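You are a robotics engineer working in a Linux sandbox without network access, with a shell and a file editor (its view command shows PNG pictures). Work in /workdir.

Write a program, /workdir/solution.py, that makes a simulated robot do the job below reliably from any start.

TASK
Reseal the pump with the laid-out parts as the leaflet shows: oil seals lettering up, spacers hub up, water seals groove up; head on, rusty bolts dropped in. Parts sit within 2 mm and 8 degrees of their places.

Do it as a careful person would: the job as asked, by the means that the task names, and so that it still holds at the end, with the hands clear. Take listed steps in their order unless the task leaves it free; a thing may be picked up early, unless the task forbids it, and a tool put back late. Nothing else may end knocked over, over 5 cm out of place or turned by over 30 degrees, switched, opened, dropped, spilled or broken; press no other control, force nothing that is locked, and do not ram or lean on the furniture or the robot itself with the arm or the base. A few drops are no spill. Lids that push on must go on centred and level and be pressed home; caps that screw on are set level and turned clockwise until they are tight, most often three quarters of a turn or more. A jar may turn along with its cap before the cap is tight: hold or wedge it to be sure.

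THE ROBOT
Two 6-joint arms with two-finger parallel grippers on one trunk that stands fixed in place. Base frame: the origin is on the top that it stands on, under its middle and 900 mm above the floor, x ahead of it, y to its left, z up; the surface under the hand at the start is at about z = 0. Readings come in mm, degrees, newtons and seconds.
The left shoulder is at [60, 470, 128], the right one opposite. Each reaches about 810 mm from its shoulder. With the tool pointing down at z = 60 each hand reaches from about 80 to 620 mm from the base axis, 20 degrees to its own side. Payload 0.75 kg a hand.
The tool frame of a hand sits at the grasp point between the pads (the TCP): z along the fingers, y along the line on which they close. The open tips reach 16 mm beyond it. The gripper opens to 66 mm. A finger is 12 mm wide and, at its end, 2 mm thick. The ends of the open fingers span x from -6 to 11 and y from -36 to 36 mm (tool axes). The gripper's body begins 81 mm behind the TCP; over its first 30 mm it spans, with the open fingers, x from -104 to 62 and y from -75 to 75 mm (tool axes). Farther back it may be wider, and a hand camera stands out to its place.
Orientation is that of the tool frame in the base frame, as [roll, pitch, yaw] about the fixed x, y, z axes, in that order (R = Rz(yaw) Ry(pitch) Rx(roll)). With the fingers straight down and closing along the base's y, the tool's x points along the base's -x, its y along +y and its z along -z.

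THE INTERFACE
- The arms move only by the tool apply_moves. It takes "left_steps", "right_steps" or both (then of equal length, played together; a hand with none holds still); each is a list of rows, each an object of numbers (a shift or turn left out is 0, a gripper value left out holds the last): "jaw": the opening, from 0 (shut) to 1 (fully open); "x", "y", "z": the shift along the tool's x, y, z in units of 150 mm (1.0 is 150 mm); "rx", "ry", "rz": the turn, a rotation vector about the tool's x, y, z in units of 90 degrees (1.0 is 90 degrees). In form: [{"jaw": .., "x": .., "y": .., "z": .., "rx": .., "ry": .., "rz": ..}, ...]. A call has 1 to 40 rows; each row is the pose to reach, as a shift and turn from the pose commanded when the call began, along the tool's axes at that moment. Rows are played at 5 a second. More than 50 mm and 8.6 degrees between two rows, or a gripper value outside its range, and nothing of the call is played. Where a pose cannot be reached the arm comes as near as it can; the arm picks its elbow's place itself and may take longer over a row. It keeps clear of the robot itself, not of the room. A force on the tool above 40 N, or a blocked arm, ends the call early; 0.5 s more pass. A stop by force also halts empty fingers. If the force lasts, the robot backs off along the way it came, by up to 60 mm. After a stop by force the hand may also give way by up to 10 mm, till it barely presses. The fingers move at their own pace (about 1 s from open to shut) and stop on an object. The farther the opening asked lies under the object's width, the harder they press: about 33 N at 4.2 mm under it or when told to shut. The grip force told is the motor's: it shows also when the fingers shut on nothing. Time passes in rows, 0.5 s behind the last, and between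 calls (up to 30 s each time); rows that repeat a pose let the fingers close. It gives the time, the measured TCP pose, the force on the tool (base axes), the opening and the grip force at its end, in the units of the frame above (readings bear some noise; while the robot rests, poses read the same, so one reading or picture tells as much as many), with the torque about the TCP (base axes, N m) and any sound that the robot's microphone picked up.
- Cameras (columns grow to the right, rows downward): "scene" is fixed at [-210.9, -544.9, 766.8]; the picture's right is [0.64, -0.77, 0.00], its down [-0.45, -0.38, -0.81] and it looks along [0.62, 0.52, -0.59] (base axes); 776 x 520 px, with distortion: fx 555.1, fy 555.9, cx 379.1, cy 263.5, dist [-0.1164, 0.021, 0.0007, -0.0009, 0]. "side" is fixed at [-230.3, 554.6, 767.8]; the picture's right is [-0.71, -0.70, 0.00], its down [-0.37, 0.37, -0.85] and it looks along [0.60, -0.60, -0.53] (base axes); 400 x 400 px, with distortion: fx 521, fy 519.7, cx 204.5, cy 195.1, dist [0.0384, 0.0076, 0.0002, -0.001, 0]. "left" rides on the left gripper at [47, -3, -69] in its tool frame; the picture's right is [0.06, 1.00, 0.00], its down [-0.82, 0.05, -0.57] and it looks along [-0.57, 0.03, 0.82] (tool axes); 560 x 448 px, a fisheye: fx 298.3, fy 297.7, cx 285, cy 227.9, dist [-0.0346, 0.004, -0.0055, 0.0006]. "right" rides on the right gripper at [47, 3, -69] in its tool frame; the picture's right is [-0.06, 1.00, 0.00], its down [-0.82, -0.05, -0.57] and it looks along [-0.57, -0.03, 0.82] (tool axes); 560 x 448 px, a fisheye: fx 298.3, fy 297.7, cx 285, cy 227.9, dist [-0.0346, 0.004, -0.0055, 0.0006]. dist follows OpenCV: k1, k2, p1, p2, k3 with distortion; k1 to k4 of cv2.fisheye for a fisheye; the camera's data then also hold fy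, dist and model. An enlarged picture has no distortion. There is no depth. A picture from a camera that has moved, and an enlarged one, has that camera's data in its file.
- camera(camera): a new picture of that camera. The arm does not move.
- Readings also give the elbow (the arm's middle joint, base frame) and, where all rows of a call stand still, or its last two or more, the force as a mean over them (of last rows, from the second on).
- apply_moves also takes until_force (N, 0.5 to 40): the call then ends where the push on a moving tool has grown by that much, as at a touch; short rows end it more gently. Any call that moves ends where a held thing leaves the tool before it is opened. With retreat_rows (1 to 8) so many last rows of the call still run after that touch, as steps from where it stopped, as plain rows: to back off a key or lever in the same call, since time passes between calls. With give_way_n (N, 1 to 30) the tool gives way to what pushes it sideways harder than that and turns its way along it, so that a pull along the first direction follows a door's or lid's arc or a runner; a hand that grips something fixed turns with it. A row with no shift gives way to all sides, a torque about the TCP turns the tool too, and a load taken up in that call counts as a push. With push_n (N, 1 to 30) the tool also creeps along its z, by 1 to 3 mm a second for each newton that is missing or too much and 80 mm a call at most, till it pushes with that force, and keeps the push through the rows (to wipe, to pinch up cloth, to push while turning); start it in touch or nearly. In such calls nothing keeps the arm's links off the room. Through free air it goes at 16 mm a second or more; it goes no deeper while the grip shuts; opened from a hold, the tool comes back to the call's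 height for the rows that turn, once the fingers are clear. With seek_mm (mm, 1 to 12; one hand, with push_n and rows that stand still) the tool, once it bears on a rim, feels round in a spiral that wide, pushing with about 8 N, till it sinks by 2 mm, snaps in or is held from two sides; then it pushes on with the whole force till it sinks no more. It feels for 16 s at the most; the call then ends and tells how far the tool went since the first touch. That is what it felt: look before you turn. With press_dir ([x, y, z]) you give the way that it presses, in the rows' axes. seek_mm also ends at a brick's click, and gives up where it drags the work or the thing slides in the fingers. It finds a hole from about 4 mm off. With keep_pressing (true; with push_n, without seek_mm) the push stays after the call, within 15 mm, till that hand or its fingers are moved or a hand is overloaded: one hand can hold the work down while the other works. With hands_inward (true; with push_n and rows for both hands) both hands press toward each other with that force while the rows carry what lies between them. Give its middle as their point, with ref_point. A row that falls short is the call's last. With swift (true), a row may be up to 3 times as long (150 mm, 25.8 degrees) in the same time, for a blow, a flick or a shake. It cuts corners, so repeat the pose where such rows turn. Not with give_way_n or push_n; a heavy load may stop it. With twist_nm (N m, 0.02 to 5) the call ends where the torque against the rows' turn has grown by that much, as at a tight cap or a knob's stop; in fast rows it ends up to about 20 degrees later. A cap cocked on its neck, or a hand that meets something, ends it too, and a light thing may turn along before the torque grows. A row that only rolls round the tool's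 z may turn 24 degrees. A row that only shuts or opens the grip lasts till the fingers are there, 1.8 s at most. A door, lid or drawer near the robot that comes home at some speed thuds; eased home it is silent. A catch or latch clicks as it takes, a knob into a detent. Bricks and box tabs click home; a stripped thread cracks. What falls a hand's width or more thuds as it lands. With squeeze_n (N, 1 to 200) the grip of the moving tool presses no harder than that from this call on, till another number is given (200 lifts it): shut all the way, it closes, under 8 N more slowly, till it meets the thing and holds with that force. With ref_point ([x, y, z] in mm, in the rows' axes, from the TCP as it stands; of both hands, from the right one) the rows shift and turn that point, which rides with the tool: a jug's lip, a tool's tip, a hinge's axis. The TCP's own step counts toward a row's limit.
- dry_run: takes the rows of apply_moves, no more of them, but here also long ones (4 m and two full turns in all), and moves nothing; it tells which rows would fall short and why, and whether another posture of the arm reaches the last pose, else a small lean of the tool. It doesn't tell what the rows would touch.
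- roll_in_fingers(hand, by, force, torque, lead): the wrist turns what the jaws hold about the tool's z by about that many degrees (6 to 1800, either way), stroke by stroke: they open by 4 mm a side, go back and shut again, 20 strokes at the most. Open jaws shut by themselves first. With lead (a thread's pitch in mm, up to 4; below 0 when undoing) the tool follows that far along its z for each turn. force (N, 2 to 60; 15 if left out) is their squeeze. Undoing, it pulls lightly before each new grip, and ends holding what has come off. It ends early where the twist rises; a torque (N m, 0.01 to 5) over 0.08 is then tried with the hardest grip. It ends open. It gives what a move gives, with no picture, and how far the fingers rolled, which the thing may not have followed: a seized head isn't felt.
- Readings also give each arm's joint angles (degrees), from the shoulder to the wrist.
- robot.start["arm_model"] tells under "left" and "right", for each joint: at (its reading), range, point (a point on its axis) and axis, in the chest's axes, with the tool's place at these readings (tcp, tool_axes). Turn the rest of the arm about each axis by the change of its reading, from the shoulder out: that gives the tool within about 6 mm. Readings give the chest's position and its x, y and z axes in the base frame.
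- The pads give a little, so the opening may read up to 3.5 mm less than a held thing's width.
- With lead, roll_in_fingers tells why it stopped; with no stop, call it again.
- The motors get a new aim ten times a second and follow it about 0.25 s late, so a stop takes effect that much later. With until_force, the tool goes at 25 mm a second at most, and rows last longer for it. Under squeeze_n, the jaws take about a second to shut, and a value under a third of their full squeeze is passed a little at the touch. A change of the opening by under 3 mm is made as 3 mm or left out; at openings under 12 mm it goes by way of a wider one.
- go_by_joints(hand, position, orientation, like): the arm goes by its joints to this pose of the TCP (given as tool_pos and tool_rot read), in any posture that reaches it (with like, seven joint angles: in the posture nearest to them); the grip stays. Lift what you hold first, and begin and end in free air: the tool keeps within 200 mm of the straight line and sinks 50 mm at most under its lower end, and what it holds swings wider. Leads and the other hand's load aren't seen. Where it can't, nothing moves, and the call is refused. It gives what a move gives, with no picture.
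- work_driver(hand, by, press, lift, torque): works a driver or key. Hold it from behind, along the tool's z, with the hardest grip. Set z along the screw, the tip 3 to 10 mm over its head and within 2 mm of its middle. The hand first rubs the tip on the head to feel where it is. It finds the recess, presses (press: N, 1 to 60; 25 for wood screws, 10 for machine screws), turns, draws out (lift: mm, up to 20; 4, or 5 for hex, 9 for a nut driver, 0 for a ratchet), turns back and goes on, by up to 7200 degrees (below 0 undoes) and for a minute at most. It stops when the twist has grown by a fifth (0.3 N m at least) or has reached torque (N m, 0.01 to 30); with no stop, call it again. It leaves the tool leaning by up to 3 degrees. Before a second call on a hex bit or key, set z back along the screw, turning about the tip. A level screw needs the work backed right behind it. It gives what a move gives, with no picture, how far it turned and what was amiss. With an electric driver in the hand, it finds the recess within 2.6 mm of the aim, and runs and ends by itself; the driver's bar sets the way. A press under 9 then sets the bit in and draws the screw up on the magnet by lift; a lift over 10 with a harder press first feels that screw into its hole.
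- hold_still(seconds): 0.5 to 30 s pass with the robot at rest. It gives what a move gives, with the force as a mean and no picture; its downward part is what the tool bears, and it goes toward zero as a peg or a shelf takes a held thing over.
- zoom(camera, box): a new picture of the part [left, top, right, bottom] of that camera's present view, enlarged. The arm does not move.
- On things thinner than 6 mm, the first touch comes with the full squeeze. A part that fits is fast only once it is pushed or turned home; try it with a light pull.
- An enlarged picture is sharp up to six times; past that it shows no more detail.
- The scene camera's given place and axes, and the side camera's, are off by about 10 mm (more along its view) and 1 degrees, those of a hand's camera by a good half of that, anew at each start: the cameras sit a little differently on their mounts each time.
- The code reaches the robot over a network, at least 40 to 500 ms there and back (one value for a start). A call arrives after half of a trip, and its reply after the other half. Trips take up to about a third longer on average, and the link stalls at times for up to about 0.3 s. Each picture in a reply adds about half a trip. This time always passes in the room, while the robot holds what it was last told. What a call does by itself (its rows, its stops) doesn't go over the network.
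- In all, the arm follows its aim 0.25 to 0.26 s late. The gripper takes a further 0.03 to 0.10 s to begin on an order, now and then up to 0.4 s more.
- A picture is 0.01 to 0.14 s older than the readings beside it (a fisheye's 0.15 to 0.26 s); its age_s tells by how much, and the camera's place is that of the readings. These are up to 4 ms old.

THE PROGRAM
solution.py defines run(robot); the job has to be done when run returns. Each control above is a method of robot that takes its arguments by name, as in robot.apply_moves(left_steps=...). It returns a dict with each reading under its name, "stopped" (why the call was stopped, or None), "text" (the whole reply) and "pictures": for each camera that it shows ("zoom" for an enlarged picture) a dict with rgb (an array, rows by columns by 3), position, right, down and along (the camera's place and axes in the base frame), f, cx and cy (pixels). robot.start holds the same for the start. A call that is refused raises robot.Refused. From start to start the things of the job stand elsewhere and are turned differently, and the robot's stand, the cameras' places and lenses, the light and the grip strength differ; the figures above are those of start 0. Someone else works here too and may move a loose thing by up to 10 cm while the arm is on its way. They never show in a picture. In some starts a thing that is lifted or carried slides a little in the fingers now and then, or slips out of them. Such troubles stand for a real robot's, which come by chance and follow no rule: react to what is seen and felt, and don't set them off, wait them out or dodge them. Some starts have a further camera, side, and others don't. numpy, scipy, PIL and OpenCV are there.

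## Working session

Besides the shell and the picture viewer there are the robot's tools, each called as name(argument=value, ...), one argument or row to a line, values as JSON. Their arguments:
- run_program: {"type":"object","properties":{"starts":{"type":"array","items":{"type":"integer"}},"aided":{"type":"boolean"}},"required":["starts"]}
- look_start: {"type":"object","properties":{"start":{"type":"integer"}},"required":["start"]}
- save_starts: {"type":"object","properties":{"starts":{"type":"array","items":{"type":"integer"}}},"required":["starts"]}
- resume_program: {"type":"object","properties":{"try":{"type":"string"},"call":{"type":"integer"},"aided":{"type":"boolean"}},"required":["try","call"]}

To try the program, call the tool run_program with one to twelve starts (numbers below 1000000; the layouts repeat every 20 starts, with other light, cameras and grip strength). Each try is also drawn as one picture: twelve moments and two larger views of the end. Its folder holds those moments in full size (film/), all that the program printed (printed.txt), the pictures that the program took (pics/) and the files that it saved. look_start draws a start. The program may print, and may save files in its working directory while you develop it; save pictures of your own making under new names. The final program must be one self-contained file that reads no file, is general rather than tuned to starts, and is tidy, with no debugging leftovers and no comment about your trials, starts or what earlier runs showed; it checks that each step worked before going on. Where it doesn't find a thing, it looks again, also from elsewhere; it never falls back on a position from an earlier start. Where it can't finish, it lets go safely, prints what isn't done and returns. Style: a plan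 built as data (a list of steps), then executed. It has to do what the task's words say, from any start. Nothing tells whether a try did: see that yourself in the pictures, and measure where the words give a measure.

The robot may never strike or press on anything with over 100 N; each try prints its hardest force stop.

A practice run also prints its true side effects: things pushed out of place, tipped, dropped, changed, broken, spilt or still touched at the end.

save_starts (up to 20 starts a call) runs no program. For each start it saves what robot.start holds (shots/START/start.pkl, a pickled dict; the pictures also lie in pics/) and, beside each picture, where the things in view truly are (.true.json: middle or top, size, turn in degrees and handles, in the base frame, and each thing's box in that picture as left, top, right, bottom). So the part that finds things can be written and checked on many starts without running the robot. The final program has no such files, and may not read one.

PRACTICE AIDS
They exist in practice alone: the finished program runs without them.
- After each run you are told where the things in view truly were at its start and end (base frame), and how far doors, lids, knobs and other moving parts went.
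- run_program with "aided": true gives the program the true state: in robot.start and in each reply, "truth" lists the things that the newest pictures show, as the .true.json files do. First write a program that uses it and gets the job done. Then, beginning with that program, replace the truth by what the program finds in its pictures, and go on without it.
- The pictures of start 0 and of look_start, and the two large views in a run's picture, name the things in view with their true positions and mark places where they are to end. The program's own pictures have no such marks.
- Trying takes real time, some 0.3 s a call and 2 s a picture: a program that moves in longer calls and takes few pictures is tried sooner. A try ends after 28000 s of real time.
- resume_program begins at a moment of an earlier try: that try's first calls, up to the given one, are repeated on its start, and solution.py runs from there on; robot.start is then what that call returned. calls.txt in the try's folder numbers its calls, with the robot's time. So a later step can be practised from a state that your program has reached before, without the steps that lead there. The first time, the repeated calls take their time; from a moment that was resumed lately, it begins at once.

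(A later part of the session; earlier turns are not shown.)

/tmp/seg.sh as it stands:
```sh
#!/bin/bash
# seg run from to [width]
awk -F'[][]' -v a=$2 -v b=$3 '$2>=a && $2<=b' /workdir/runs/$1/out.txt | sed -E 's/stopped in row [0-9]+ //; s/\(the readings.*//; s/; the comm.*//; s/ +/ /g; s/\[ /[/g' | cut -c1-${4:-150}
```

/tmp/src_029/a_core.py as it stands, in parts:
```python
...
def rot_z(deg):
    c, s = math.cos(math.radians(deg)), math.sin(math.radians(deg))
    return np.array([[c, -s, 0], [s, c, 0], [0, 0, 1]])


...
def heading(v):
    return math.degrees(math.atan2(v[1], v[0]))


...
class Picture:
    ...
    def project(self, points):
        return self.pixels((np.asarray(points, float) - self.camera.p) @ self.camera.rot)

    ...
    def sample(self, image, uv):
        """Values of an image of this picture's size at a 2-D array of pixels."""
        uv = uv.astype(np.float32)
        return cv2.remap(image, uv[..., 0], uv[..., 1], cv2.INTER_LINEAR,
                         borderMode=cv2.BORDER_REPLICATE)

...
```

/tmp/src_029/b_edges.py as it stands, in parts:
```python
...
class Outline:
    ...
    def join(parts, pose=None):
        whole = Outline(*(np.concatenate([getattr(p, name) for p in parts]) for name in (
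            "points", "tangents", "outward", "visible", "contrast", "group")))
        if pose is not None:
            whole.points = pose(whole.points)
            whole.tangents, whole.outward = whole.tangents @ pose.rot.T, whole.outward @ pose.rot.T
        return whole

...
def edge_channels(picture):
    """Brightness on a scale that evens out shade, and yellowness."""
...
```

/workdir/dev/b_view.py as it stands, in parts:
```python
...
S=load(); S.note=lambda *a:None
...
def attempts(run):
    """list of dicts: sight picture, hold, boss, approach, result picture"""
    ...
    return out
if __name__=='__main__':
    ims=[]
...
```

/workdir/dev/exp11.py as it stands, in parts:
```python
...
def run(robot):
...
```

View /tmp/m.png

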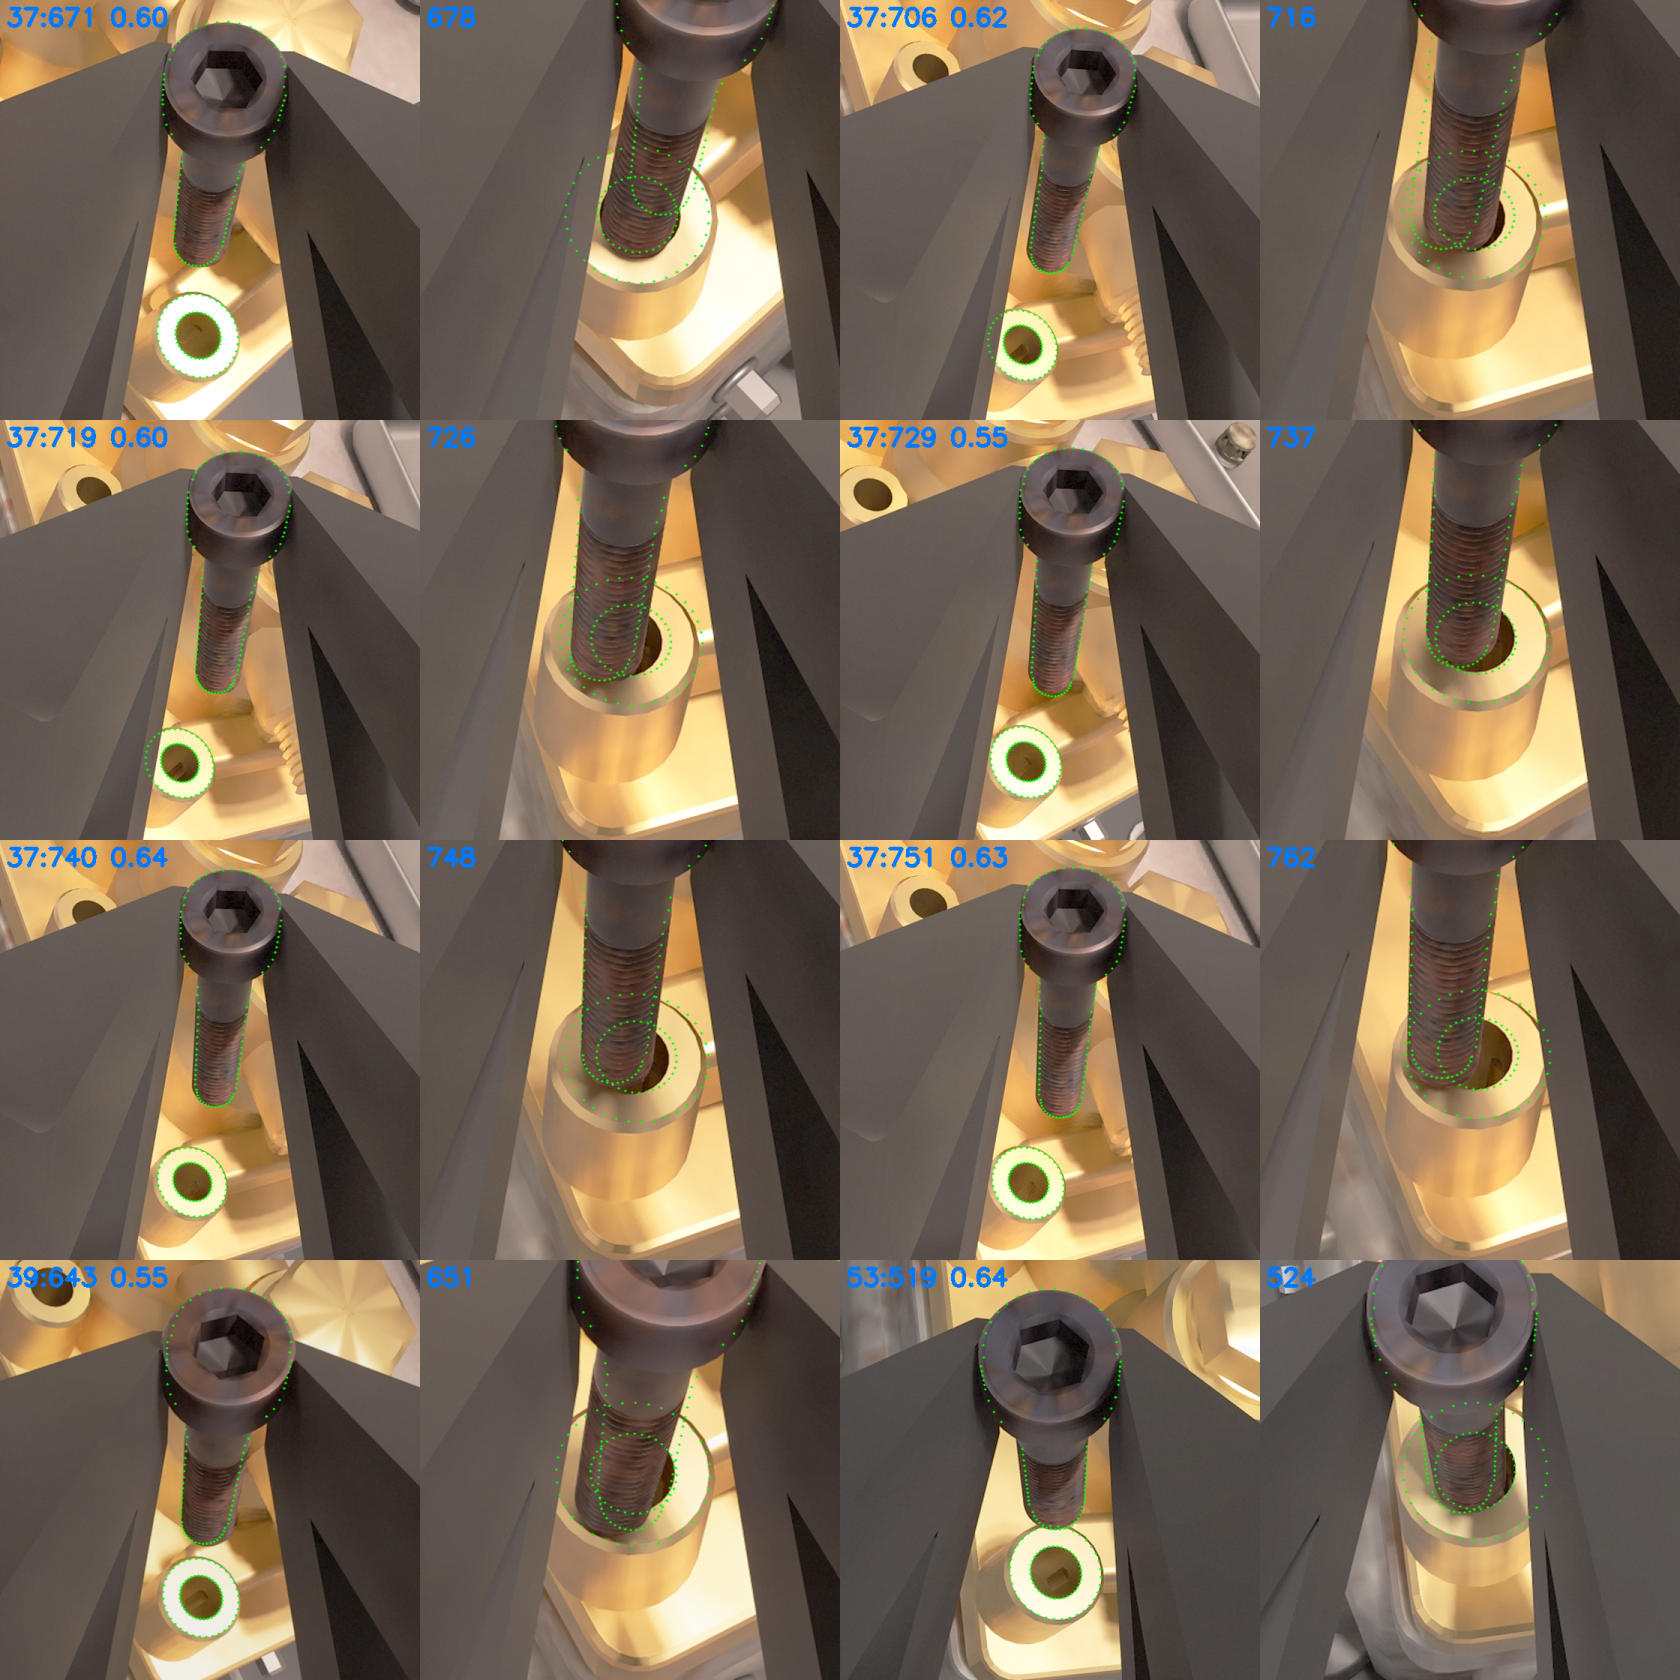

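```bash
cd /workdir; cat > dev/b_shank.py <<'E'
from b_view import *
from itertools import product
import multiprocessing as mp
def job(run):
    R=[]
    for d in attempts(run):
        if 'end' not in d: continue
        e=d['end']; z=d['tips'][-1][1][2]
        if z>-4.5: continue
        def smp(point,offs):
            spots=point+np.array(list(product(*offs)))@S.rot_z(S.heading(e.camera.p-point)).T
            return e.sample(S.edge_channels(e),e.project(spots)[None])[0].T
        far=smp(d['boss'],((-5.5,-4.5),(-1.2,0,1.2),[0])); near=smp(d['boss'],((4.6,5.4),(-2,0,2),[0])); side=smp(d['boss'],((1.5,),(-4.7,4.7),[0]))
        R.append('%s:%d %s z%.0f far L%s Y%s near L%s Y%s side %s'%(run[-2:],e.n,'ok' if d['ok'] else 'NO',z,np.percentile(far[0],(25,50,75)).astype(int),np.percentile(far[1],(25,50,75)),np.percentile(near[0],(25,50,75)).astype(int),np.percentile(near[1],(25,50,75)),side[0].astype(int)))
    return R
if __name__=='__main__':
    for R in mp.Pool(6).map(job,['029_start%d'%s for s in (30,31,32,34,37,38,39,53)]): print('\n'.join(R))
E
cd dev; python b_shank.py
```

```text
30:504 ok z-8 far L[20 21 21] Y[0.1  0.1  0.13] near L[ 76 164 240] Y[0.06 0.19 0.2 ] side [253  71]
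30:572 ok z-12 far L[26 29 32] Y[0.09 0.09 0.1 ] near L[30 67 98] Y[0.21 0.21 0.22] side [254 218]
30:596 ok z-12 far L[34 37 39] Y[0.03 0.03 0.04] near L[ 68  92 127] Y[0.18 0.2  0.21] side [155 253]
30:633 ok z-10 far L[26 28 29] Y[0.04 0.07 0.11] near L[ 87 125 145] Y[0.21 0.24 0.26] side [118 218]
30:671 ok z-12 far L[33 34 37] Y[0.05 0.07 0.1 ] near L[113 155 162] Y[0.21 0.24 0.26] side [ 98 197]
31:448 NO z-10 far L[18 19 21] Y[0.16 0.19 0.22] near L[51 65 94] Y[0.21 0.22 0.22] side [239  41]
31:462 NO z-9 far L[13 15 17] Y[0.12 0.15 0.16] near L[ 54  84 112] Y[0.22 0.23 0.25] side [225  37]
31:475 ok z-9 far L[13 16 18] Y[0.1  0.11 0.13] near L[40 53 84] Y[0.21 0.22 0.23] side [245  43]
31:513 ok z-11 far L[21 23 25] Y[0.07 0.07 0.07] near L[ 70  99 128] Y[0.2  0.23 0.26] side [199  80]
31:547 ok z-10 far L[31 31 32] Y[0.05 0.06 0.07] near L[ 64 109 139] Y[0.2  0.23 0.27] side [ 82 170]
31:578 ok z-11 far L[21 25 29] Y[0.05 0.09 0.1 ] near L[ 64 106 125] Y[0.22 0.25 0.27] side [106 125]
31:615 ok z-10 far L[26 27 30] Y[0.09 0.1  0.13] near L[106 123 132] Y[0.26 0.26 0.27] side [ 79 199]
32:397 ok z-10 far L[27 28 30] Y[0.05 0.06 0.08] near L[ 53  79 196] Y[0.14 0.18 0.19] side [31 82]
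32:516 ok z-9 far L[28 30 32] Y[0.12 0.13 0.16] near L[57 59 79] Y[0.18 0.19 0.19] side [ 42 244]
32:553 ok z-11 far L[25 26 29] Y[0.02 0.03 0.03] near L[123 130 142] Y[0.23 0.24 0.25] side [ 38 124]
32:626 NO z-7 far L[21 23 26] Y[0.04 0.05 0.06] near L[19 20 22] Y[0.07 0.1  0.11] side [ 36 192]
32:637 NO z-6 far L[18 20 22] Y[0.02 0.04 0.05] near L[21 28 36] Y[0.05 0.08 0.09] side [ 36 175]
32:650 NO z-6 far L[13 16 18] Y[0.02 0.03 0.05] near L[21 28 34] Y[0.06 0.06 0.06] side [ 35 159]
32:662 NO z-11 far L[18 22 25] Y[0.05 0.05 0.06] near L[42 44 45] Y[0.05 0.05 0.06] side [46 33]
32:675 NO z-7 far L[16 19 22] Y[0.03 0.04 0.04] near L[30 33 39] Y[0.02 0.04 0.06] side [38 24]
32:688 NO z-7 far L[16 18 19] Y[0.06 0.06 0.09] near L[27 33 39] Y[0.03 0.06 0.08] side [ 39 200]
32:700 NO z-12 far L[12 15 17] Y[0.03 0.05 0.06] near L[29 30 32] Y[0.04 0.05 0.06] side [35 74]
32:713 NO z-11 far L[17 24 26] Y[0.04 0.04 0.05] near L[21 29 35] Y[0.03 0.05 0.07] side [ 39 187]
32:725 NO z-11 far L[22 25 27] Y[0.04 0.04 0.05] near L[27 34 42] Y[0.03 0.04 0.05] side [ 39 192]
32:739 NO z-11 far L[19 21 25] Y[0.04 0.04 0.06] near L[26 29 30] Y[0.03 0.04 0.05] side [ 37 182]
32:874 ok z-10 far L[19 21 22] Y[0.03 0.04 0.07] near L[118 126 131] Y[0.23 0.24 0.25] side [31 95]
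34:516 NO z-10 far L[22 24 25] Y[0.1  0.13 0.17] near L[ 37  49 115] Y[0.2  0.21 0.23] side [229  75]
34:537 NO z-10 far L[27 29 30] Y[0.13 0.15 0.18] near L[44 48 61] Y[0.2  0.2  0.21] side [233 230]
34:547 ok z-7 far L[10 12 14] Y[0.12 0.13 0.14] near L[ 45  59 204] Y[0.05 0.19 0.2 ] side [163 246]
34:583 ok z-13 far L[16 20 40] Y[0.04 0.06 0.07] near L[103 119 139] Y[0.22 0.23 0.26] side [ 34 102]
34:661 ok z-11 far L[14 17 20] Y[0.04 0.05 0.05] near L[ 84 100 107] Y[0.2  0.22 0.23] side [29 83]
34:699 ok z-13 far L[19 20 27] Y[0.03 0.03 0.04] near L[ 99 118 135] Y[0.2  0.24 0.25] side [ 67 131]
37:524 NO z-11 far L[31 33 35] Y[0.13 0.16 0.22] near L[ 51  66 204] Y[0.07 0.21 0.21] side [254 115]
37:536 NO z-11 far L[32 32 33] Y[0.15 0.19 0.21] near L[ 72  76 200] Y[0.12 0.22 0.22] side [254 111]
37:561 NO z-8 far L[28 28 31] Y[0.13 0.16 0.17] near L[ 51  68 200] Y[0.1  0.21 0.22] side [254 108]
37:575 NO z-10 far L[24 25 29] Y[0.11 0.14 0.18] near L[ 78 138 177] Y[0.22 0.23 0.25] side [254 102]
37:599 ok z-9 far L[19 25 26] Y[0.12 0.12 0.14] near L[ 82 133 147] Y[0.22 0.23 0.25] side [251 108]
37:644 ok z-10 far L[35 36 37] Y[0.11 0.12 0.14] near L[ 52  68 180] Y[0.18 0.21 0.22] side [254 123]
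37:689 NO z-6 far L[15 16 18] Y[0.1  0.11 0.11] near L[102 117 123] Y[0.22 0.25 0.25] side [ 54 251]
37:774 ok z-11 far L[21 23 25] Y[0.03 0.04 0.06] near L[ 90 101 108] Y[0.21 0.22 0.23] side [100 106]
38:844 NO z-5 far L[ 24  29 128] Y[0.13 0.16 0.17] near L[28 54 80] Y[0.19 0.2  0.22] side [26 43]
38:853 NO z-5 far L[ 27  29 174] Y[0.1  0.14 0.17] near L[54 71 89] Y[0.21 0.22 0.22] side [36 46]
38:863 NO z-5 far L[ 19  30 184] Y[0.08 0.11 0.14] near L[51 68 84] Y[0.2  0.21 0.21] side [29 39]
38:873 NO z-5 far L[ 39 123 165] Y[0.09 0.1  0.15] near L[44 59 81] Y[0.2  0.21 0.22] side [27 43]
38:923 ok z-8 far L[18 23 25] Y[0.09 0.11 0.16] near L[ 50  69 144] Y[0.2  0.21 0.22] side [242 161]
38:942 ok z-10 far L[19 22 23] Y[0.08 0.1  0.15] near L[30 32 56] Y[0.2  0.21 0.21] side [191  28]
38:978 ok z-8 far L[29 31 37] Y[0.07 0.07 0.08] near L[152 158 175] Y[0.23 0.24 0.26] side [ 81 180]
39:587 NO z-10 far L[24 25 29] Y[0.11 0.13 0.18] near L[201 218 238] Y[0.04 0.12 0.17] side [242  76]
39:596 ok z-12 far L[26 28 33] Y[0.1  0.11 0.16] near L[ 46  47 181] Y[0.13 0.21 0.21] side [244  98]
39:630 ok z-10 far L[31 32 36] Y[0.09 0.11 0.13] near L[ 47  61 186] Y[0.08 0.21 0.21] side [229  94]
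39:672 ok z-12 far L[27 28 32] Y[0.06 0.07 0.08] near L[38 63 86] Y[0.21 0.21 0.21] side [ 41 207]
39:704 ok z-11 far L[29 33 33] Y[0.06 0.07 0.07] near L[ 95 120 153] Y[0.23 0.24 0.26] side [ 76 143]
39:737 ok z-11 far L[31 33 34] Y[0.05 0.06 0.08] near L[159 168 179] Y[0.25 0.25 0.27] side [ 97 166]
53:458 ok z-11 far L[20 22 39] Y[0.01 0.03 0.05] near L[ 34  36 137] Y[0.18 0.18 0.19] side [254  42]
53:482 ok z-11 far L[22 24 26] Y[0.05 0.05 0.06] near L[37 39 61] Y[0.18 0.18 0.18] side [229  45]
53:516 NO z-6 far L[30 31 34] Y[0.02 0.02 0.02] near L[ 78  99 134] Y[0.18 0.2  0.22] side [ 77 221]
53:533 ok z-11 far L[49 50 64] Y[-0.    0.02  0.03] near L[ 69 124 146] Y[0.19 0.21 0.23] side [98 25]
53:567 ok z-11 far L[61 69 84] Y[-0.03 -0.02 -0.  ] near L[ 63  95 140] Y[0.2  0.2  0.22] side [100  41]
53:601 ok z-12 far L[35 47 61] Y[-0.03 -0.02 -0.01] near L[80 94 99] Y[0.18 0.2  0.21] side [71 29]
```

```bash
cd /workdir; for s in 30 34 31 39 53 32; do echo == $s; grep -E "RESULT head|RESULT bolt|STANDING|took head" runs/029_start$s/out.txt | sed -E 's/ +/ /g' | cut -c1-120 | tail -n 22; done; cat dev/calls.py
```

```text
== 30
[715] STANDING [[0 0.00] [1 8.85] [2 0.00] [3 11.58] [4 11.42]]
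[724] took head left 25.30 [-0.22 0.18 1.65]
[742] STANDING [[0 0.00] [1 9.13] [2 0.00] [3 11.44] [4 11.77]]
[749] took head left 25.30 [-0.6 -0.78 0.51]
[767] STANDING [[0 0.00] [1 8.52] [2 0.00] [3 13.02] [4 11.46]]
[775] took head left 25.30 [0.56 0.19 1.36]
[793] STANDING [[0 0.00] [1 9.31] [2 0.00] [3 11.32] [4 11.25]]
[803] took head left 25.50 [-0.3 -0.67 -0.61]
[821] STANDING [[0 0.00] [1 8.80] [2 0.00] [3 13.42] [4 11.88]]
[829] took head left 25.30 [-0.93 0.29 1.74]
[847] STANDING [[0 0.00] [1 8.97] [2 0.00] [3 11.69] [4 11.35]]
[855] took head left 25.30 [-1.95 -0.15 0.04]
[873] STANDING [[0 0.00] [1 8.66] [2 0.00] [3 11.54] [4 11.29]]
[881] took head left 25.50 [ 0.39 -0.1 1.89]
[899] STANDING [[0 0.00] [1 8.69] [2 0.00] [3 10.98] [4 11.34]]
[908] took head left 25.30 [-0.77 -0.6 2.16]
[926] STANDING [[0 0.00] [1 8.45] [2 0.00] [3 12.66] [4 11.26]]
[932] took head left 25.30 [0.02 0.08 0.92]
[950] STANDING [[0 0.00] [1 8.64] [2 0.00] [3 11.88] [4 11.38]]
[958] took head left 26.20 [ 1.76 -0.42 3.62]
[976] STANDING [[0 0.00] [1 8.78] [2 0.00] [3 13.46] [4 11.64]]
[983] took head left 25.50 [-0.74 -0. 1.6 ]
== 34
[737] STANDING [[1 9.69] [2 10.67] [3 0.00] [4 9.67]]
[747] took head left 26.10 [-0.97 0.91 4.57]
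[763] STANDING [[1 5.32] [2 9.43] [3 None] [4 8.97]]
[771] took head left 25.70 [0.12 0.36 4.14]
[787] STANDING [[1 9.28] [2 10.19] [3 None] [4 9.79]]
[796] took head left 25.40 [-0.71 0.58 2.69]
[812] STANDING [[1 7.45] [2 9.79] [3 None] [4 9.85]]
[819] took head left 25.40 [-0.89 -0.15 3.26]
[835] STANDING [[1 9.86] [2 9.37] [3 None] [4 9.97]]
[842] took head left 25.70 [-1.33 0.29 4.02]
[858] STANDING [[1 5.28] [2 9.49] [3 7.95] [4 9.78]]
[865] took head left 26.50 [-0.74 -0.43 5.13]
[881] STANDING [[1 9.14] [2 10.33] [3 None] [4 9.13]]
[888] took head left 25.40 [-1.99 0.7 3.36]
[904] STANDING [[1 6.07] [2 8.72] [3 8.49] [4 9.26]]
[911] took head left 25.70 [-0.83 -0.82 4.13]
[927] STANDING [[1 9.47] [2 9.55] [3 9.46] [4 9.00]]
[937] took head left 25.40 [-2.24 0.82 3.58]
[953] STANDING [[1 6.66] [2 9.69] [3 None] [4 9.42]]
[960] took head left 25.40 [-1.18 0.29 3.64]
[976] STANDING [[1 10.27] [2 9.56] [3 None] [4 9.83]]
[983] took head left 25.70 [-1.92 0.36 4.35]
== 31
[347] RESULT head [ 172.31 -205.54 -83.38] [ 0.06 -0.2 168.86]
[353] took head right 29.60 [5.35 1.62 1.07]
[366] RESULT head [127.1 -95.8 -83.63] [ -0.01 -0.01 142.49]
[374] took head left 26.50 [-0.05 0.19 -1.01]
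[384] RESULT head [-241.3 -209.87 -85.66] [-0.01 0.06 25.76]
[389] took head left 25.40 [-0.66 0.11 0.22]
[410] RESULT head [ 0.42 -0.26 -0.73] [-0.03 -0.06 -0.4 ]
[479] RESULT bolt 0 11.12
[518] RESULT bolt 1 11.00
[551] RESULT bolt 2 7.79
[582] RESULT bolt 3 0.00
[619] RESULT bolt 4 8.54
[630] STANDING [[0 10.82] [1 11.20] [2 7.82] [3 0.00] [4 0.00]]
[645] took head left 25.40 [-3.47 -0.47 0.31]
[662] STANDING [[0 0.00] [1 0.00] [2 7.72] [3 0.00] [4 0.00]]
[671] took head left 25.40 [-2.64 -0.01 1.5 ]
[688] STANDING [[0 0.00] [1 0.00] [2 0.00] [3 0.00] [4 0.00]]
== 39
[518] RESULT head [ 163.48 -118.68 -81.41] [-0.07 -0.07 85.62]
[524] took head left 25.20 [2.85 0.33 0.97]
[533] RESULT head [-219.59 -161.38 -83.4 ] [ -0.11 0. 169.66]
[538] took head left 25.20 [0.32 0.34 0.51]
[556] RESULT head [-0.59 -0.12 -0.53] [-0.02 -0.07 -0.07]
[600] RESULT bolt 0 9.57
[634] RESULT bolt 1 9.52
[676] RESULT bolt 2 0.00
[708] RESULT bolt 3 0.00
[741] RESULT bolt 4 10.43
[753] STANDING [[0 9.22] [1 9.38] [2 0.00] [3 0.00] [4 10.21]]
[759] took head left 25.20 [0.22 0.37 0.92]
[777] STANDING [[0 0.00] [1 0.00] [2 0.00] [3 0.00] [4 0.00]]
== 53
[363] RESULT head [ 162.8 -173.16 -82.42] [ -0. 0.03 154.02]
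[369] took head left 26.70 [-1.67 1.63 -3.54]
[388] RESULT head [-237.56 -268.94 -80.44] [-0.05 -0.09 17.46]
[393] took head left 25.40 [-0.6 -0.56 -0.34]
[403] RESULT head [-229.3 -156.83 -81.3 ] [ -0.16 0.14 157.7 ]
[408] took head left 25.40 [ 0.47 -0.33 0.23]
[425] RESULT head [ 0.37 -0.28 -0.27] [-0.04 -0. 0.27]
[462] RESULT bolt 0 8.81
[486] RESULT bolt 1 8.44
[537] RESULT bolt 2 10.77
[571] RESULT bolt 3 10.63
[605] RESULT bolt 4 10.08
[617] STANDING [[0 7.79] [1 8.15] [2 10.71] [3 10.90] [4 10.23]]
[623] took head left 25.40 [0.95 0.17 0.69]
[641] STANDING [[0 0.00] [1 0.00] [2 0.00] [3 0.00] [4 0.00]]
== 32
[332] RESULT head [ 128.52 -160.13 -81.21] [ -0.06 -0.03 -165.03]
[337] took head left 25.20 [1.7 0.06 0.56]
[347] RESULT head [-241.54 -246.55 -83.64] [-0.04 -0.06 30.99]
[354] took head left 25.50 [ 0.5 0.48 -0.44]
[370] RESULT head [ 0.98 -0.41 0.13] [ 0.03 -0.01 -0.11]
[401] RESULT bolt 0 10.75
[520] RESULT bolt 1 10.27
[557] RESULT bolt 2 10.05
[878] RESULT bolt 4 9.45
[888] STANDING [[0 11.03] [1 9.97] [2 9.61] [4 9.38]]
[894] took head left 25.50 [-0.48 0.05 -0.51]
[910] STANDING [[0 0.00] [1 0.00] [2 0.00] [4 9.85]]
[916] took head left 25.50 [-0.67 -0.31 -0.2 ]
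[932] STANDING [[0 0.00] [1 0.00] [2 0.00] [4 0.00]]
import sys; sys.path.insert(0,'/workdir/dev')
from devlib import *
run,a,b=sys.argv[1],int(sys.argv[2]),int(sys.argv[3]); L=readlog(run)
for n in range(a,b+1):
    name,k,r=L[n]; h='right' if 'right_steps' in k or k.get('hand')=='right' or k.get('camera')=='right' else 'left'
    rows=k.get(h+'_steps',[])
    if h+'_tool_pos' in r: print(n,name[:5],h[0],len(rows),'jaw>',rows and rows[-1].get('jaw') is not None and round(rows[-1]['jaw']*66,1),'w',r[h+'_gripper_width'],'gf',r[h+'_gripper_force'],r[h+'_tool_pos'],r[h+'_ft_force'],(r.get('stopped') or '')[:60], [l for l in r['text'].split('\n') if 'sound' in l.lower() or 'heard' in l.lower()])
    else: print(n,name)
```

```bash
cd /workdir; for s in 56 29; do echo == $s; grep -nE "took head|lifted|head in hand|LOST|RESULT head|hop " runs/029_start$s/out.txt | sed -E 's/ +/ /g' | cut -c1-170 | head -n 14; done; echo; grep -h "head in hand" runs/02[5-9]_*/out.txt | sed -E 's/ +/ /g' | cut -c1-90; grep -h "lifted \[" runs/02[5-9]_*/out.txt | sed -E 's/ +/ /g' | cut -c1-150
```

```text
== 56
140:[387] RESULT head [ 176.73 -250.64 -80.9 ] [ 0.01 -0.29 -100.28]
141:[387] hop right 26 44 -40 [ 48.87 58.85 36.6 -34.04 66.48 80.84]
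142:[395] took head right 29.90 [ 4.24 -2.44 2.58]
144:[397] lifted 7.88 [ 48.79 56.72 40.22 -34.04 64.34 81.41] [14.70 17.10 -12.20] 25.20
145:[398] lifted 31.62 [ 48.8 57.04 35.08 -32.44 67.61 78.65] [-18.60 -22.70 -11.10] 25.20
152:[410] RESULT head [-233.3 -87.73 -82.3 ] [ -0.04 -0.14 -96.51]
153:[419] took head left 25.50 [-0.58 0.37 0.24]
154:[420] lifted [ 0.44 -2.43 32.28] [ 73.01 6.69 110.28 6.21 61.39 -116.25] [0.70 -2.90 -21.00] 18.00
155:[424] LOST the head is not in the fingers
160:[470] LOST the head is not where it stood
165:[516] LOST the head is not where it stood
170:[562] LOST the head is not where it stood
== 29
23:[85] LOST the oil seal is not where it lay
132:[393] RESULT head [ 172.17 -151.33 -81.9 ] [ 0.03 -0.19 -80.36]
133:[393] hop left 26 -36 100 [ 48.17 52.59 49.03 -36.33 61. 76.11]
134:[399] took head left 27.00 [-0.67 -0.38 -1.24]
135:[400] lifted 30.02 [ 48.3 52.79 42.81 -35.01 65.66 71.65] [-21.20 23.50 -12.20] 25.10
139:[408] RESULT head [-235.53 -185. -83.57] [ -0.02 -0.03 -19.73]
140:[415] took head left 25.50 [-0.42 0.56 1.52]
141:[416] lifted [ 0.19 -1.66 30.17] [ 74.48 18.47 94.98 8.05 59.96 -44.13] [1.30 -4.60 -21.90] 25.50
143:[422] LOST the head is not in the fingers
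148:[468] LOST the head is not where it stood
153:[514] LOST the head is not where it stood
158:[560] LOST the head is not where it stood

[87] head in hand [-1.67 -1.19 0.96] [ 0.22 -0.36 0.25] 0.81 [1.00 0.49 1.00 1.00 1.00 0.7
[88] head in hand [ 1.93 -0.7 0.03] [ 0.23 -0.62 -0.34] 0.55 [0.31 0.83 0.11 0.96 0.28 0.5
[93] head in hand [-0.73 0.52 0.17] [ 0.6 0.13 -0.03] 0.76 [1.00 1.00 1.00 0.96 0.85 0.73 
[499] head in hand [-0.26 0.31 0.06] [-0.22 -0.2 0.13] 0.77 [1.00 0.92 1.00 1.00 0.75 0.71
[415] head in hand [-0.47 0.62 -3.56] [-0.16 0.08 0.76] 0.86 [1.00 0.88 1.00 0.82 1.00 0.8
[411] head in hand [-0.18 0.7 -0.01] [ 0.11 -0.42 -0.12] 0.77 [1.00 0.67 0.96 1.00 0.79 0.
[443] head in hand [-0.12 -0.95 1.44] [ 0.23 -0.1 -0.09] 0.76 [1.00 1.00 0.81 0.94 0.58 0.
[427] head in hand [-0.85 -0.59 -0.01] [ 0.12 -0.19 -0.09] 0.80 [1.00 0.67 1.00 1.00 0.83 
[742] head in hand [ 0.33 -0.16 -0.23] [ 0.27 0.02 -0.21] 0.78 [1.00 1.00 0.39 0.97 1.00 0
[777] head in hand [ 1.22 0.53 -0.25] [-0.21 -0.11 2.42] 0.57 [0.38 1.00 0.02 0.89 0.68 0.
[110] head in hand [-0.72 1.34 0.21] [ 0.1 -0.19 0. ] 0.74 [1.00 0.70 1.00 1.00 0.71 0.60 
[100] head in hand [-0.12 1.03 -2.32] [4.06 0.18 0.62] 0.53 [1.00 0.32 1.00 0.26 0.34 0.42
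[135] head in hand [ 0.51 -0.3 -1.94] [-1.04 0.21 -0.15] 0.47 [0.22 1.00 0.20 0.41 0.43 0.
[166] head in hand [-0.15 -1.68 -2.06] [-1.73 0.65 -0.87] 0.47 [0.24 0.22 0.13 0.25 0.44 0
[203] head in hand [ 1.34 1.03 -2.82] [ 0.56 0.23 -0.84] 0.54 [0.62 0.26 0.54 0.47 1.00 0.
[245] head in hand [-0.22 0.09 -0.63] [0.57 0.76 0.88] 0.46 [0.15 0.38 0.07 0.25 0.38 0.51
[281] head in hand [-0.57 -1.49 -0.88] [ 0.08 0.04 -0.45] 0.43 [0.17 0.39 0.49 0.31 0.47 0
[317] head in hand [-0.28 -0.09 -0.36] [ 0.54 0.46 -0.47] 0.46 [0.19 0.52 0.18 0.24 0.66 0
[926] head in hand [-0.21 1.12 -4.59] [ 0.49 -0.55 -0.53] 0.71 [0.54 0.38 1.00 0.94 0.96 0
[950] head in hand [1.06 0.24 0.23] [0.3 0.03 1.43] 0.47 [0.39 0.50 0.61 0.26 0.79 0.43 0.
[981] head in hand [1.62 0.02 0.08] [0.86 0.77 0.62] 0.37 [0.24 0.27 0.49 0.38 0.67 0.40 0
[1011] head in hand [ 0.86 0.78 -0.32] [ 0.42 -0.19 -0.16] 0.43 [0.18 0.26 0.36 0.23 1.00 
[1045] head in hand [ 0.36 -0.58 -0.66] [0.98 0.03 1.03] 0.63 [0.34 1.00 0.46 0.60 0.54 0.
[1073] head in hand [-0.75 -0.81 -1.44] [-4.01 0.06 -0.63] 0.82 [0.89 1.00 0.41 0.96 1.00 
[1103] head in hand [-0.36 -0.12 -0.61] [-4.15 0.07 -0.28] 0.84 [0.90 1.00 0.49 1.00 1.00 
[435] head in hand [-0.19 -1.52 0.31] [-0.18 -0.43 0. ] 0.73 [1.00 1.00 1.00 0.84 0.66 0.7
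[392] head in hand [-0.13 0.29 -0.21] [ 0.19 -0.06 0.02] 0.81 [0.74 0.88 0.94 0.70 1.00 0.
[357] head in hand [ 0.68 -0.4 0.55] [-0.03 -0.23 -0.15] 0.77 [1.00 1.00 0.42 0.81 1.00 0.
[371] head in hand [-0.26 -1.62 -3.31] [-2.8 0.55 0.04] 0.57 [0.30 1.00 0.22 0.96 0.42 0.5
[484] head in hand [ 0.05 -0.38 0.29] [ 0.13 0.28 -0.07] 0.74 [1.00 1.00 0.71 0.85 0.75 0.
[752] head in hand [-0.15 1.42 -0.02] [-0.1 -0.07 0.13] 0.79 [1.00 0.92 1.00 1.00 0.75 0.8
[781] head in hand [ 0.15 -0.52 0.44] [ 3.1 -0.18 -0.39] 0.80 [1.00 1.00 0.79 0.88 0.88 0.
[808] head in hand [-0.08 0.2 0.49] [ 3.25 -0.29 -0.44] 0.81 [1.00 1.00 0.81 0.89 0.79 0.8
[542] head in hand [-0.1 0.15 0.23] [-0.03 0.02 0.01] 0.78 [0.92 0.83 1.00 1.00 0.62 0.78 
[412] head in hand [ 0.44 1.3 -2.18] [ 0.49 -0.08 0.3 ] 0.81 [1.00 1.00 1.00 0.50 1.00 0.9
[69] lifted [ 5.37 -5.98 27.83] [ 51.77 51.91 46.09 -27.34 42.64 40.71] [-15.90 22.30 -11.30] 25.00
[83] lifted [ 2.24 -3.64 27.68] [ 77.93 18.35 93.22 -2.7 63.67 -25.35] [0.80 -4.50 -20.80] 25.30
[68] lifted [ 2.8 -2.21 22. ] [ 51.3 54.45 40.9 -44.11 71.58 86.77] [-14.30 18.40 -13.90] 24.90
[84] lifted [ 0.83 -1.72 28.12] [ 79.06 20.13 91.2 -4.98 65.28 -13.9 ] [0.80 -3.60 -21.40] 25.50
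[71] lifted [ 6.36 -2.31 35.52] [ 55.6 58.62 33.82 -27.1 47.71 55.22] [-17.50 26.10 -8.90] 22.00
[127] lifted [ 2.07 -3.23 25.01] [ 53.13 55.28 37.51 -21.97 54.28 49.3 ] [-3.40 4.10 -10.40] 25.00
[76] lifted [ 7.77 -4.78 56.27] [ 34.13 54.1 38.79 35.96 55.7 -71.6 ] [-29.00 19.30 -12.30] 25.30
[138] lifted [ 2.83 -2.05 54.15] [ 41.63 56.6 30.24 37.08 73.71 -84.26] [-25.40 23.70 -14.70] 25.30
[91] lifted [ 0.94 -3.53 30.35] [ 78.7 3.81 114.27 -9.1 58.62 63. ] [0.60 -2.20 -21.10] 25.40
[496] lifted [ 1.57 -3.75 31.37] [ 73.79 15.33 98.86 -0.38 61.49 -29.07] [2.30 -5.20 -19.90] 25.50
[412] lifted [ 0.37 -2.16 31.63] [ 72.74 16.16 96.25 2.91 61.62 -28.78] [1.70 -5.20 -21.80] 25.30
[408] lifted [ 0.18 -3.25 30.89] [ 74.3 10.78 104.71 2.62 58.21 -18.97] [0.50 -2.90 -21.40] 25.20
[441] lifted [ 1.54 -2.43 30.57] [ 70.47 7.61 110.05 7.57 65.81 -124.59] [2.00 -2.70 -20.80] 25.40
[425] lifted [ 0.25 -2.07 29.98] [77.72 17.36 96.16 -5.38 64.48 46.74] [0.80 -3.70 -20.80] 25.60
[740] lifted [-0.08 -2.55 31.06] [78.52 15.44 97.7 -5.07 59.64 46.07] [0.40 -5.70 -21.50] 25.30
[775] lifted [ 0.8 -1.99 31.77] [ 37.63 9.37 88.37 3.06 75.39 -60.62] [3.50 -3.90 -19.50] 25.30
[107] lifted [ 1.52 -3.51 32.17] [ 72.42 8.51 107.85 2.86 60.29 -39.02] [1.40 -3.30 -20.80] 25.40
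[98] lifted [-0.27 -2.68 31.94] [79.18 14.03 99.97 -0.22 58.14 19.13] [0.20 -3.50 -21.90] 25.50
[133] lifted [ 2.56 -0.45 29.93] [ 36.77 11.11 87.99 4.49 75.7 -50.77] [3.70 -3.10 -20.20] 25.50
[164] lifted [ 2.48 -1.07 30.53] [ 36.28 11.02 87.37 5.69 77.08 -61.1 ] [4.30 -4.30 -19.40] 25.50
[201] lifted [ 2.72 -1.16 30.81] [ 36.2 10.18 88.6 5.69 76.18 -62.3 ] [4.40 -2.90 -20.30] 25.50
[243] lifted [ 3.82 -1.46 30.6 ] [ 36.49 11.67 86.66 5.89 77.26 -61.92] [5.40 -5.60 -18.40] 25.50
[279] lifted [ 4.17 2.82 30.45] [ 35.24 10.32 88.46 5.29 76.63 -54.04] [3.60 -3.50 -19.80] 24.90
[315] lifted [ 2.28 -0.38 30.24] [ 36.82 10.29 88.76 4.9 75.66 -49.13] [6.10 -5.10 -18.50] 25.50
[923] lifted [ 1.57 -1.64 30.59] [ 75.6 10.05 105.62 -1.56 60.6 -18.11] [1.80 -4.90 -19.80] 25.50
[948] lifted [ 2.34 1.33 31.09] [ 23.67 3.97 95.93 1.98 79.64 -77.17] [4.10 -1.80 -19.50] 25.50
[979] lifted [ 1.44 -1.11 29.73] [ 24.65 2.47 98.72 1.97 77.54 -74.64] [4.40 -2.20 -19.70] 25.50
[1009] lifted [ 3.43 -0.49 31.32] [ 24.45 4.05 96.69 2.1 79.19 -74.35] [4.80 -2.20 -18.70] 25.50
[1043] lifted [ 1.75 -1.27 29.93] [ 24.35 4.09 96.19 1.99 79.31 -75.62] [7.50 -2.50 -18.00] 25.50
[1071] lifted [ 1.95 0.17 30.73] [ 24.24 1.96 99.28 1.83 77.65 -63.73] [4.60 -2.50 -19.70] 25.50
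[1101] lifted [ 1.73 -0.24 31.15] [ 24.34 2.07 99.1 1.99 77.56 -66.76] [4.20 -1.90 -18.00] 25.50
[416] lifted [ 0.19 -1.66 30.17] [ 74.48 18.47 94.98 8.05 59.96 -44.13] [1.30 -4.60 -21.90] 25.50
[433] lifted [-4.53 -2.7 31.27] [81.86 16.85 96.93 -1.52 54.43 12.49] [1.10 -5.30 -21.10] 25.30
[390] lifted [ 0.25 -2.72 31.84] [81.87 16.39 99.95 -8.49 43.86 18.87] [0.30 -4.70 -21.80] 25.40
[355] lifted [ 0.56 -2.72 30.94] [ 79.13 14.18 100.51 -4.17 60.82 18.53] [0.60 -4.00 -22.60] 25.50
[369] lifted [ 0.57 -3.86 31.2 ] [ 76.89 14.63 99.72 -0.13 61.76 -27.39] [0.50 -6.20 -20.10] 25.40
[482] lifted [ 0.18 -4.91 31.05] [ 77.03 6.69 110.52 -1.14 56.41 25.22] [0.60 -4.60 -20.60] 25.40
[749] lifted [ 2.08 -2.89 30.99] [ 72.86 7.97 109.37 2.43 56.37 -30.3 ] [1.70 -4.10 -22.20] 25.40
[779] lifted [ 2.64 -1.45 31.17] [ 31.43 5.09 95.27 3.89 75.23 -60.13] [3.70 -2.70 -19.40] 25.40
[806] lifted [ 3.07 -1.32 30.83] [ 31.53 5.07 95.8 3.7 74.27 -59.21] [5.00 -3.60 -20.80] 25.40
[539] lifted [ 1.76 -2.49 30.61] [ 73.83 17.73 95.42 1.47 63.6 -27.58] [1.40 -6.70 -20.70] 25.20
[409] lifted [ 1.16 -2.47 31.32] [ 72.71 8.05 108.76 2.93 59.87 -38.48] [0.90 -4.20 -20.60] 25.40
[420] lifted [ 0.44 -2.43 32.28] [ 73.01 6.69 110.28 6.21 61.39 -116.25] [0.70 -2.90 -21.00] 18.00
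```

```bash
cd /workdir; python dev/calls.py 029_start29 413 423; /tmp/seg.sh 029_start29 414 423 200; python dev/calls.py 029_start56 417 425;  /tmp/seg.sh 029_start56 418 425 200; grep -H "not held\|left the tool\|slipped" runs/029_*/out.txt | sed -E 's/runs.029_start//; s/.out.txt//; s/ +/ /g' | cut -c1-110 | awk 'NR<=70'
```

```text
413 apply l 2 jaw> False w 44.1 gf 0.2 [157.0, 31.1, 47.4] [-2.1, 12.1, 0.6]  []
414 apply l 2 jaw> False w 44.1 gf 0.0 [157.1, 31.3, 47.5] [0.0, -0.3, -0.6]  []
415 apply l 2 jaw> 0.0 w 25.5 gf 33.0 [157.2, 31.1, 47.7] [-0.4, 0.7, 0.3]  []
416 apply l 7 jaw> False w 25.5 gf 33.4 [157.2, 29.7, 77.8] [1.3, -4.6, -21.9]  []
417 apply l 19 jaw> False w 0.0 gf 22.4 [252.7, 99.7, 139.5] [-1.3, 1.8, -1.0] stopped in row 9 (left hand): the held thing left the tool;  []
418 go_by l 0 jaw> [] w 0.0 gf 23.0 [254.0, 97.2, 146.4] [1.0, -0.8, -6.9]  []
419 apply l 11 jaw> False w 0.0 gf 22.9 [316.7, 210.6, 182.7] [9.2, -7.5, 3.2]  []
420 apply l 2 jaw> False w 0.0 gf 22.9 [316.9, 210.5, 182.7] [3.7, -3.9, 2.3]  []
421 apply l 2 jaw> 44.0 w 43.7 gf 0.0 [316.9, 210.5, 182.7] [0.2, -0.9, 0.0]  []
422 apply l 6 jaw> False w 43.7 gf 0.1 [316.6, 210.7, 216.9] [0.6, -1.6, -6.9]  []
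423 apply l 19 jaw> False w 43.7 gf 0.1 [264.6, 421.6, 239.8] [8.3, -2.9, 4.5]  []
[415] took head left 25.50 [-0.42 0.56 1.52]
[416] lifted [0.19 -1.66 30.17] [74.48 18.47 94.98 8.05 59.96 -44.13] [1.30 -4.60 -21.90] 25.50
[417] STOPPED (left hand): the held thing left the tool
[422] LOST the head is not in the fingers
417 apply l 2 jaw> False w 43.9 gf 0.0 [149.7, 114.6, 51.5] [-0.2, 1.4, 2.9]  []
418 apply l 2 jaw> False w 43.9 gf 0.2 [149.2, 114.2, 51.6] [1.6, -5.7, -1.0]  []
419 apply l 2 jaw> 0.0 w 25.5 gf 22.7 [148.9, 114.5, 51.6] [-1.1, 1.4, -0.5]  []
420 apply l 7 jaw> False w 18.0 gf 21.9 [149.1, 112.7, 84.0] [0.7, -2.9, -21.0]  []
421 apply l 23 jaw> False w 18.0 gf 22.3 [314.9, 200.6, 176.0] [2.3, -3.0, -19.5]  []
422 apply l 2 jaw> False w 18.0 gf 22.6 [313.7, 201.5, 174.6] [1.4, -1.4, -4.4]  []
423 apply l 2 jaw> 44.0 w 43.9 gf 0.1 [313.8, 201.4, 174.6] [2.2, -1.3, -1.7]  []
424 apply l 6 jaw> False w 43.9 gf 0.1 [313.2, 201.8, 209.6] [1.1, -0.6, -6.7]  []
425 apply l 19 jaw> False w 43.9 gf 0.0 [276.9, 414.6, 239.0] [8.0, -2.3, 6.0]  []
[419] took head left 25.50 [-0.58 0.37 0.24]
[420] lifted [0.44 -2.43 32.28] [73.01 6.69 110.28 6.21 61.39 -116.25] [0.70 -2.90 -21.00] 18.00
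[424] LOST the head is not in the fingers
28:[438] not held scuffed spacer 0.00
28:[737] STOPPED stopped in row 7 (left hand): the held thing left the tool; the commanded pose is now the mea
28:[822] not held water seal 30.30
28:[838] not held water seal 30.30
28:[858] STOPPED stopped in row 4 (left hand): the held thing left the tool; the commanded pose is now the mea
29:[202] not held scuffed spacer 27.70
29:[327] STOPPED stopped in row 2 (left hand): the held thing left the tool; the commanded pose is now the mea
29:[417] STOPPED stopped in row 9 (left hand): the held thing left the tool; the commanded pose is now the mea
30:[179] not held scuffed spacer 0.00
30:[313] STOPPED stopped in row 4 (right hand): the held thing left the tool; the commanded pose is now the me
31:[230] not held clean spacer 28.10
32:[316] STOPPED stopped in row 4 (left hand): the held thing left the tool; the commanded pose is now the mea
34:[204] STOPPED stopped in row 7 (right hand): the held thing left the tool; the commanded pose is now the me
34:[205] not held clean spacer 0.00
35:[528] STOPPED stopped in row 5 (left hand): the held thing left the tool; the commanded pose is now the mea
37:[245] not held clean spacer 3.00
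37:[264] not held clean spacer 3.20
37:[277] not held clean spacer 0.00
37:[293] not held clean spacer 0.90
37:[302] not held clean spacer 0.00
37:[402] STOPPED stopped in row 3 (right hand): the held thing left the tool; the commanded pose is now the me
38:[91] not held oil seal 0.00
38:[243] STOPPED stopped in row 2 (left hand): the held thing left the tool; the commanded pose is now the mea
38:[245] not held clean spacer 0.00
38:[336] not held clean spacer 28.10
38:[355] not held clean spacer 28.10
38:[376] not held clean spacer 28.10
38:[398] not held clean spacer 28.10
38:[700] STOPPED stopped in row 2 (left hand): the held thing left the tool; the commanded pose is now the mea
39:[173] not held clean spacer 0.00
39:[250] STOPPED stopped in row 4 (left hand): the held thing left the tool; the commanded pose is now the mea
39:[251] not held clean spacer 0.00
39:[355] STOPPED stopped in row 2 (left hand): the held thing left the tool; the commanded pose is now the mea
39:[490] STOPPED stopped in row 4 (right hand): the held thing left the tool; the commanded pose is now the me
53:[330] not held water seal 20.80
53:[341] STOPPED stopped in row 2 (left hand): the held thing left the tool; the commanded pose is now the mea
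56:[195] STOPPED stopped in row 5 (left hand): the held thing left the tool; the commanded pose is now the mea
56:[196] not held clean spacer 0.00
56:[258] STOPPED stopped in row 2 (left hand): the held thing left the tool; the commanded pose is now the mea
```

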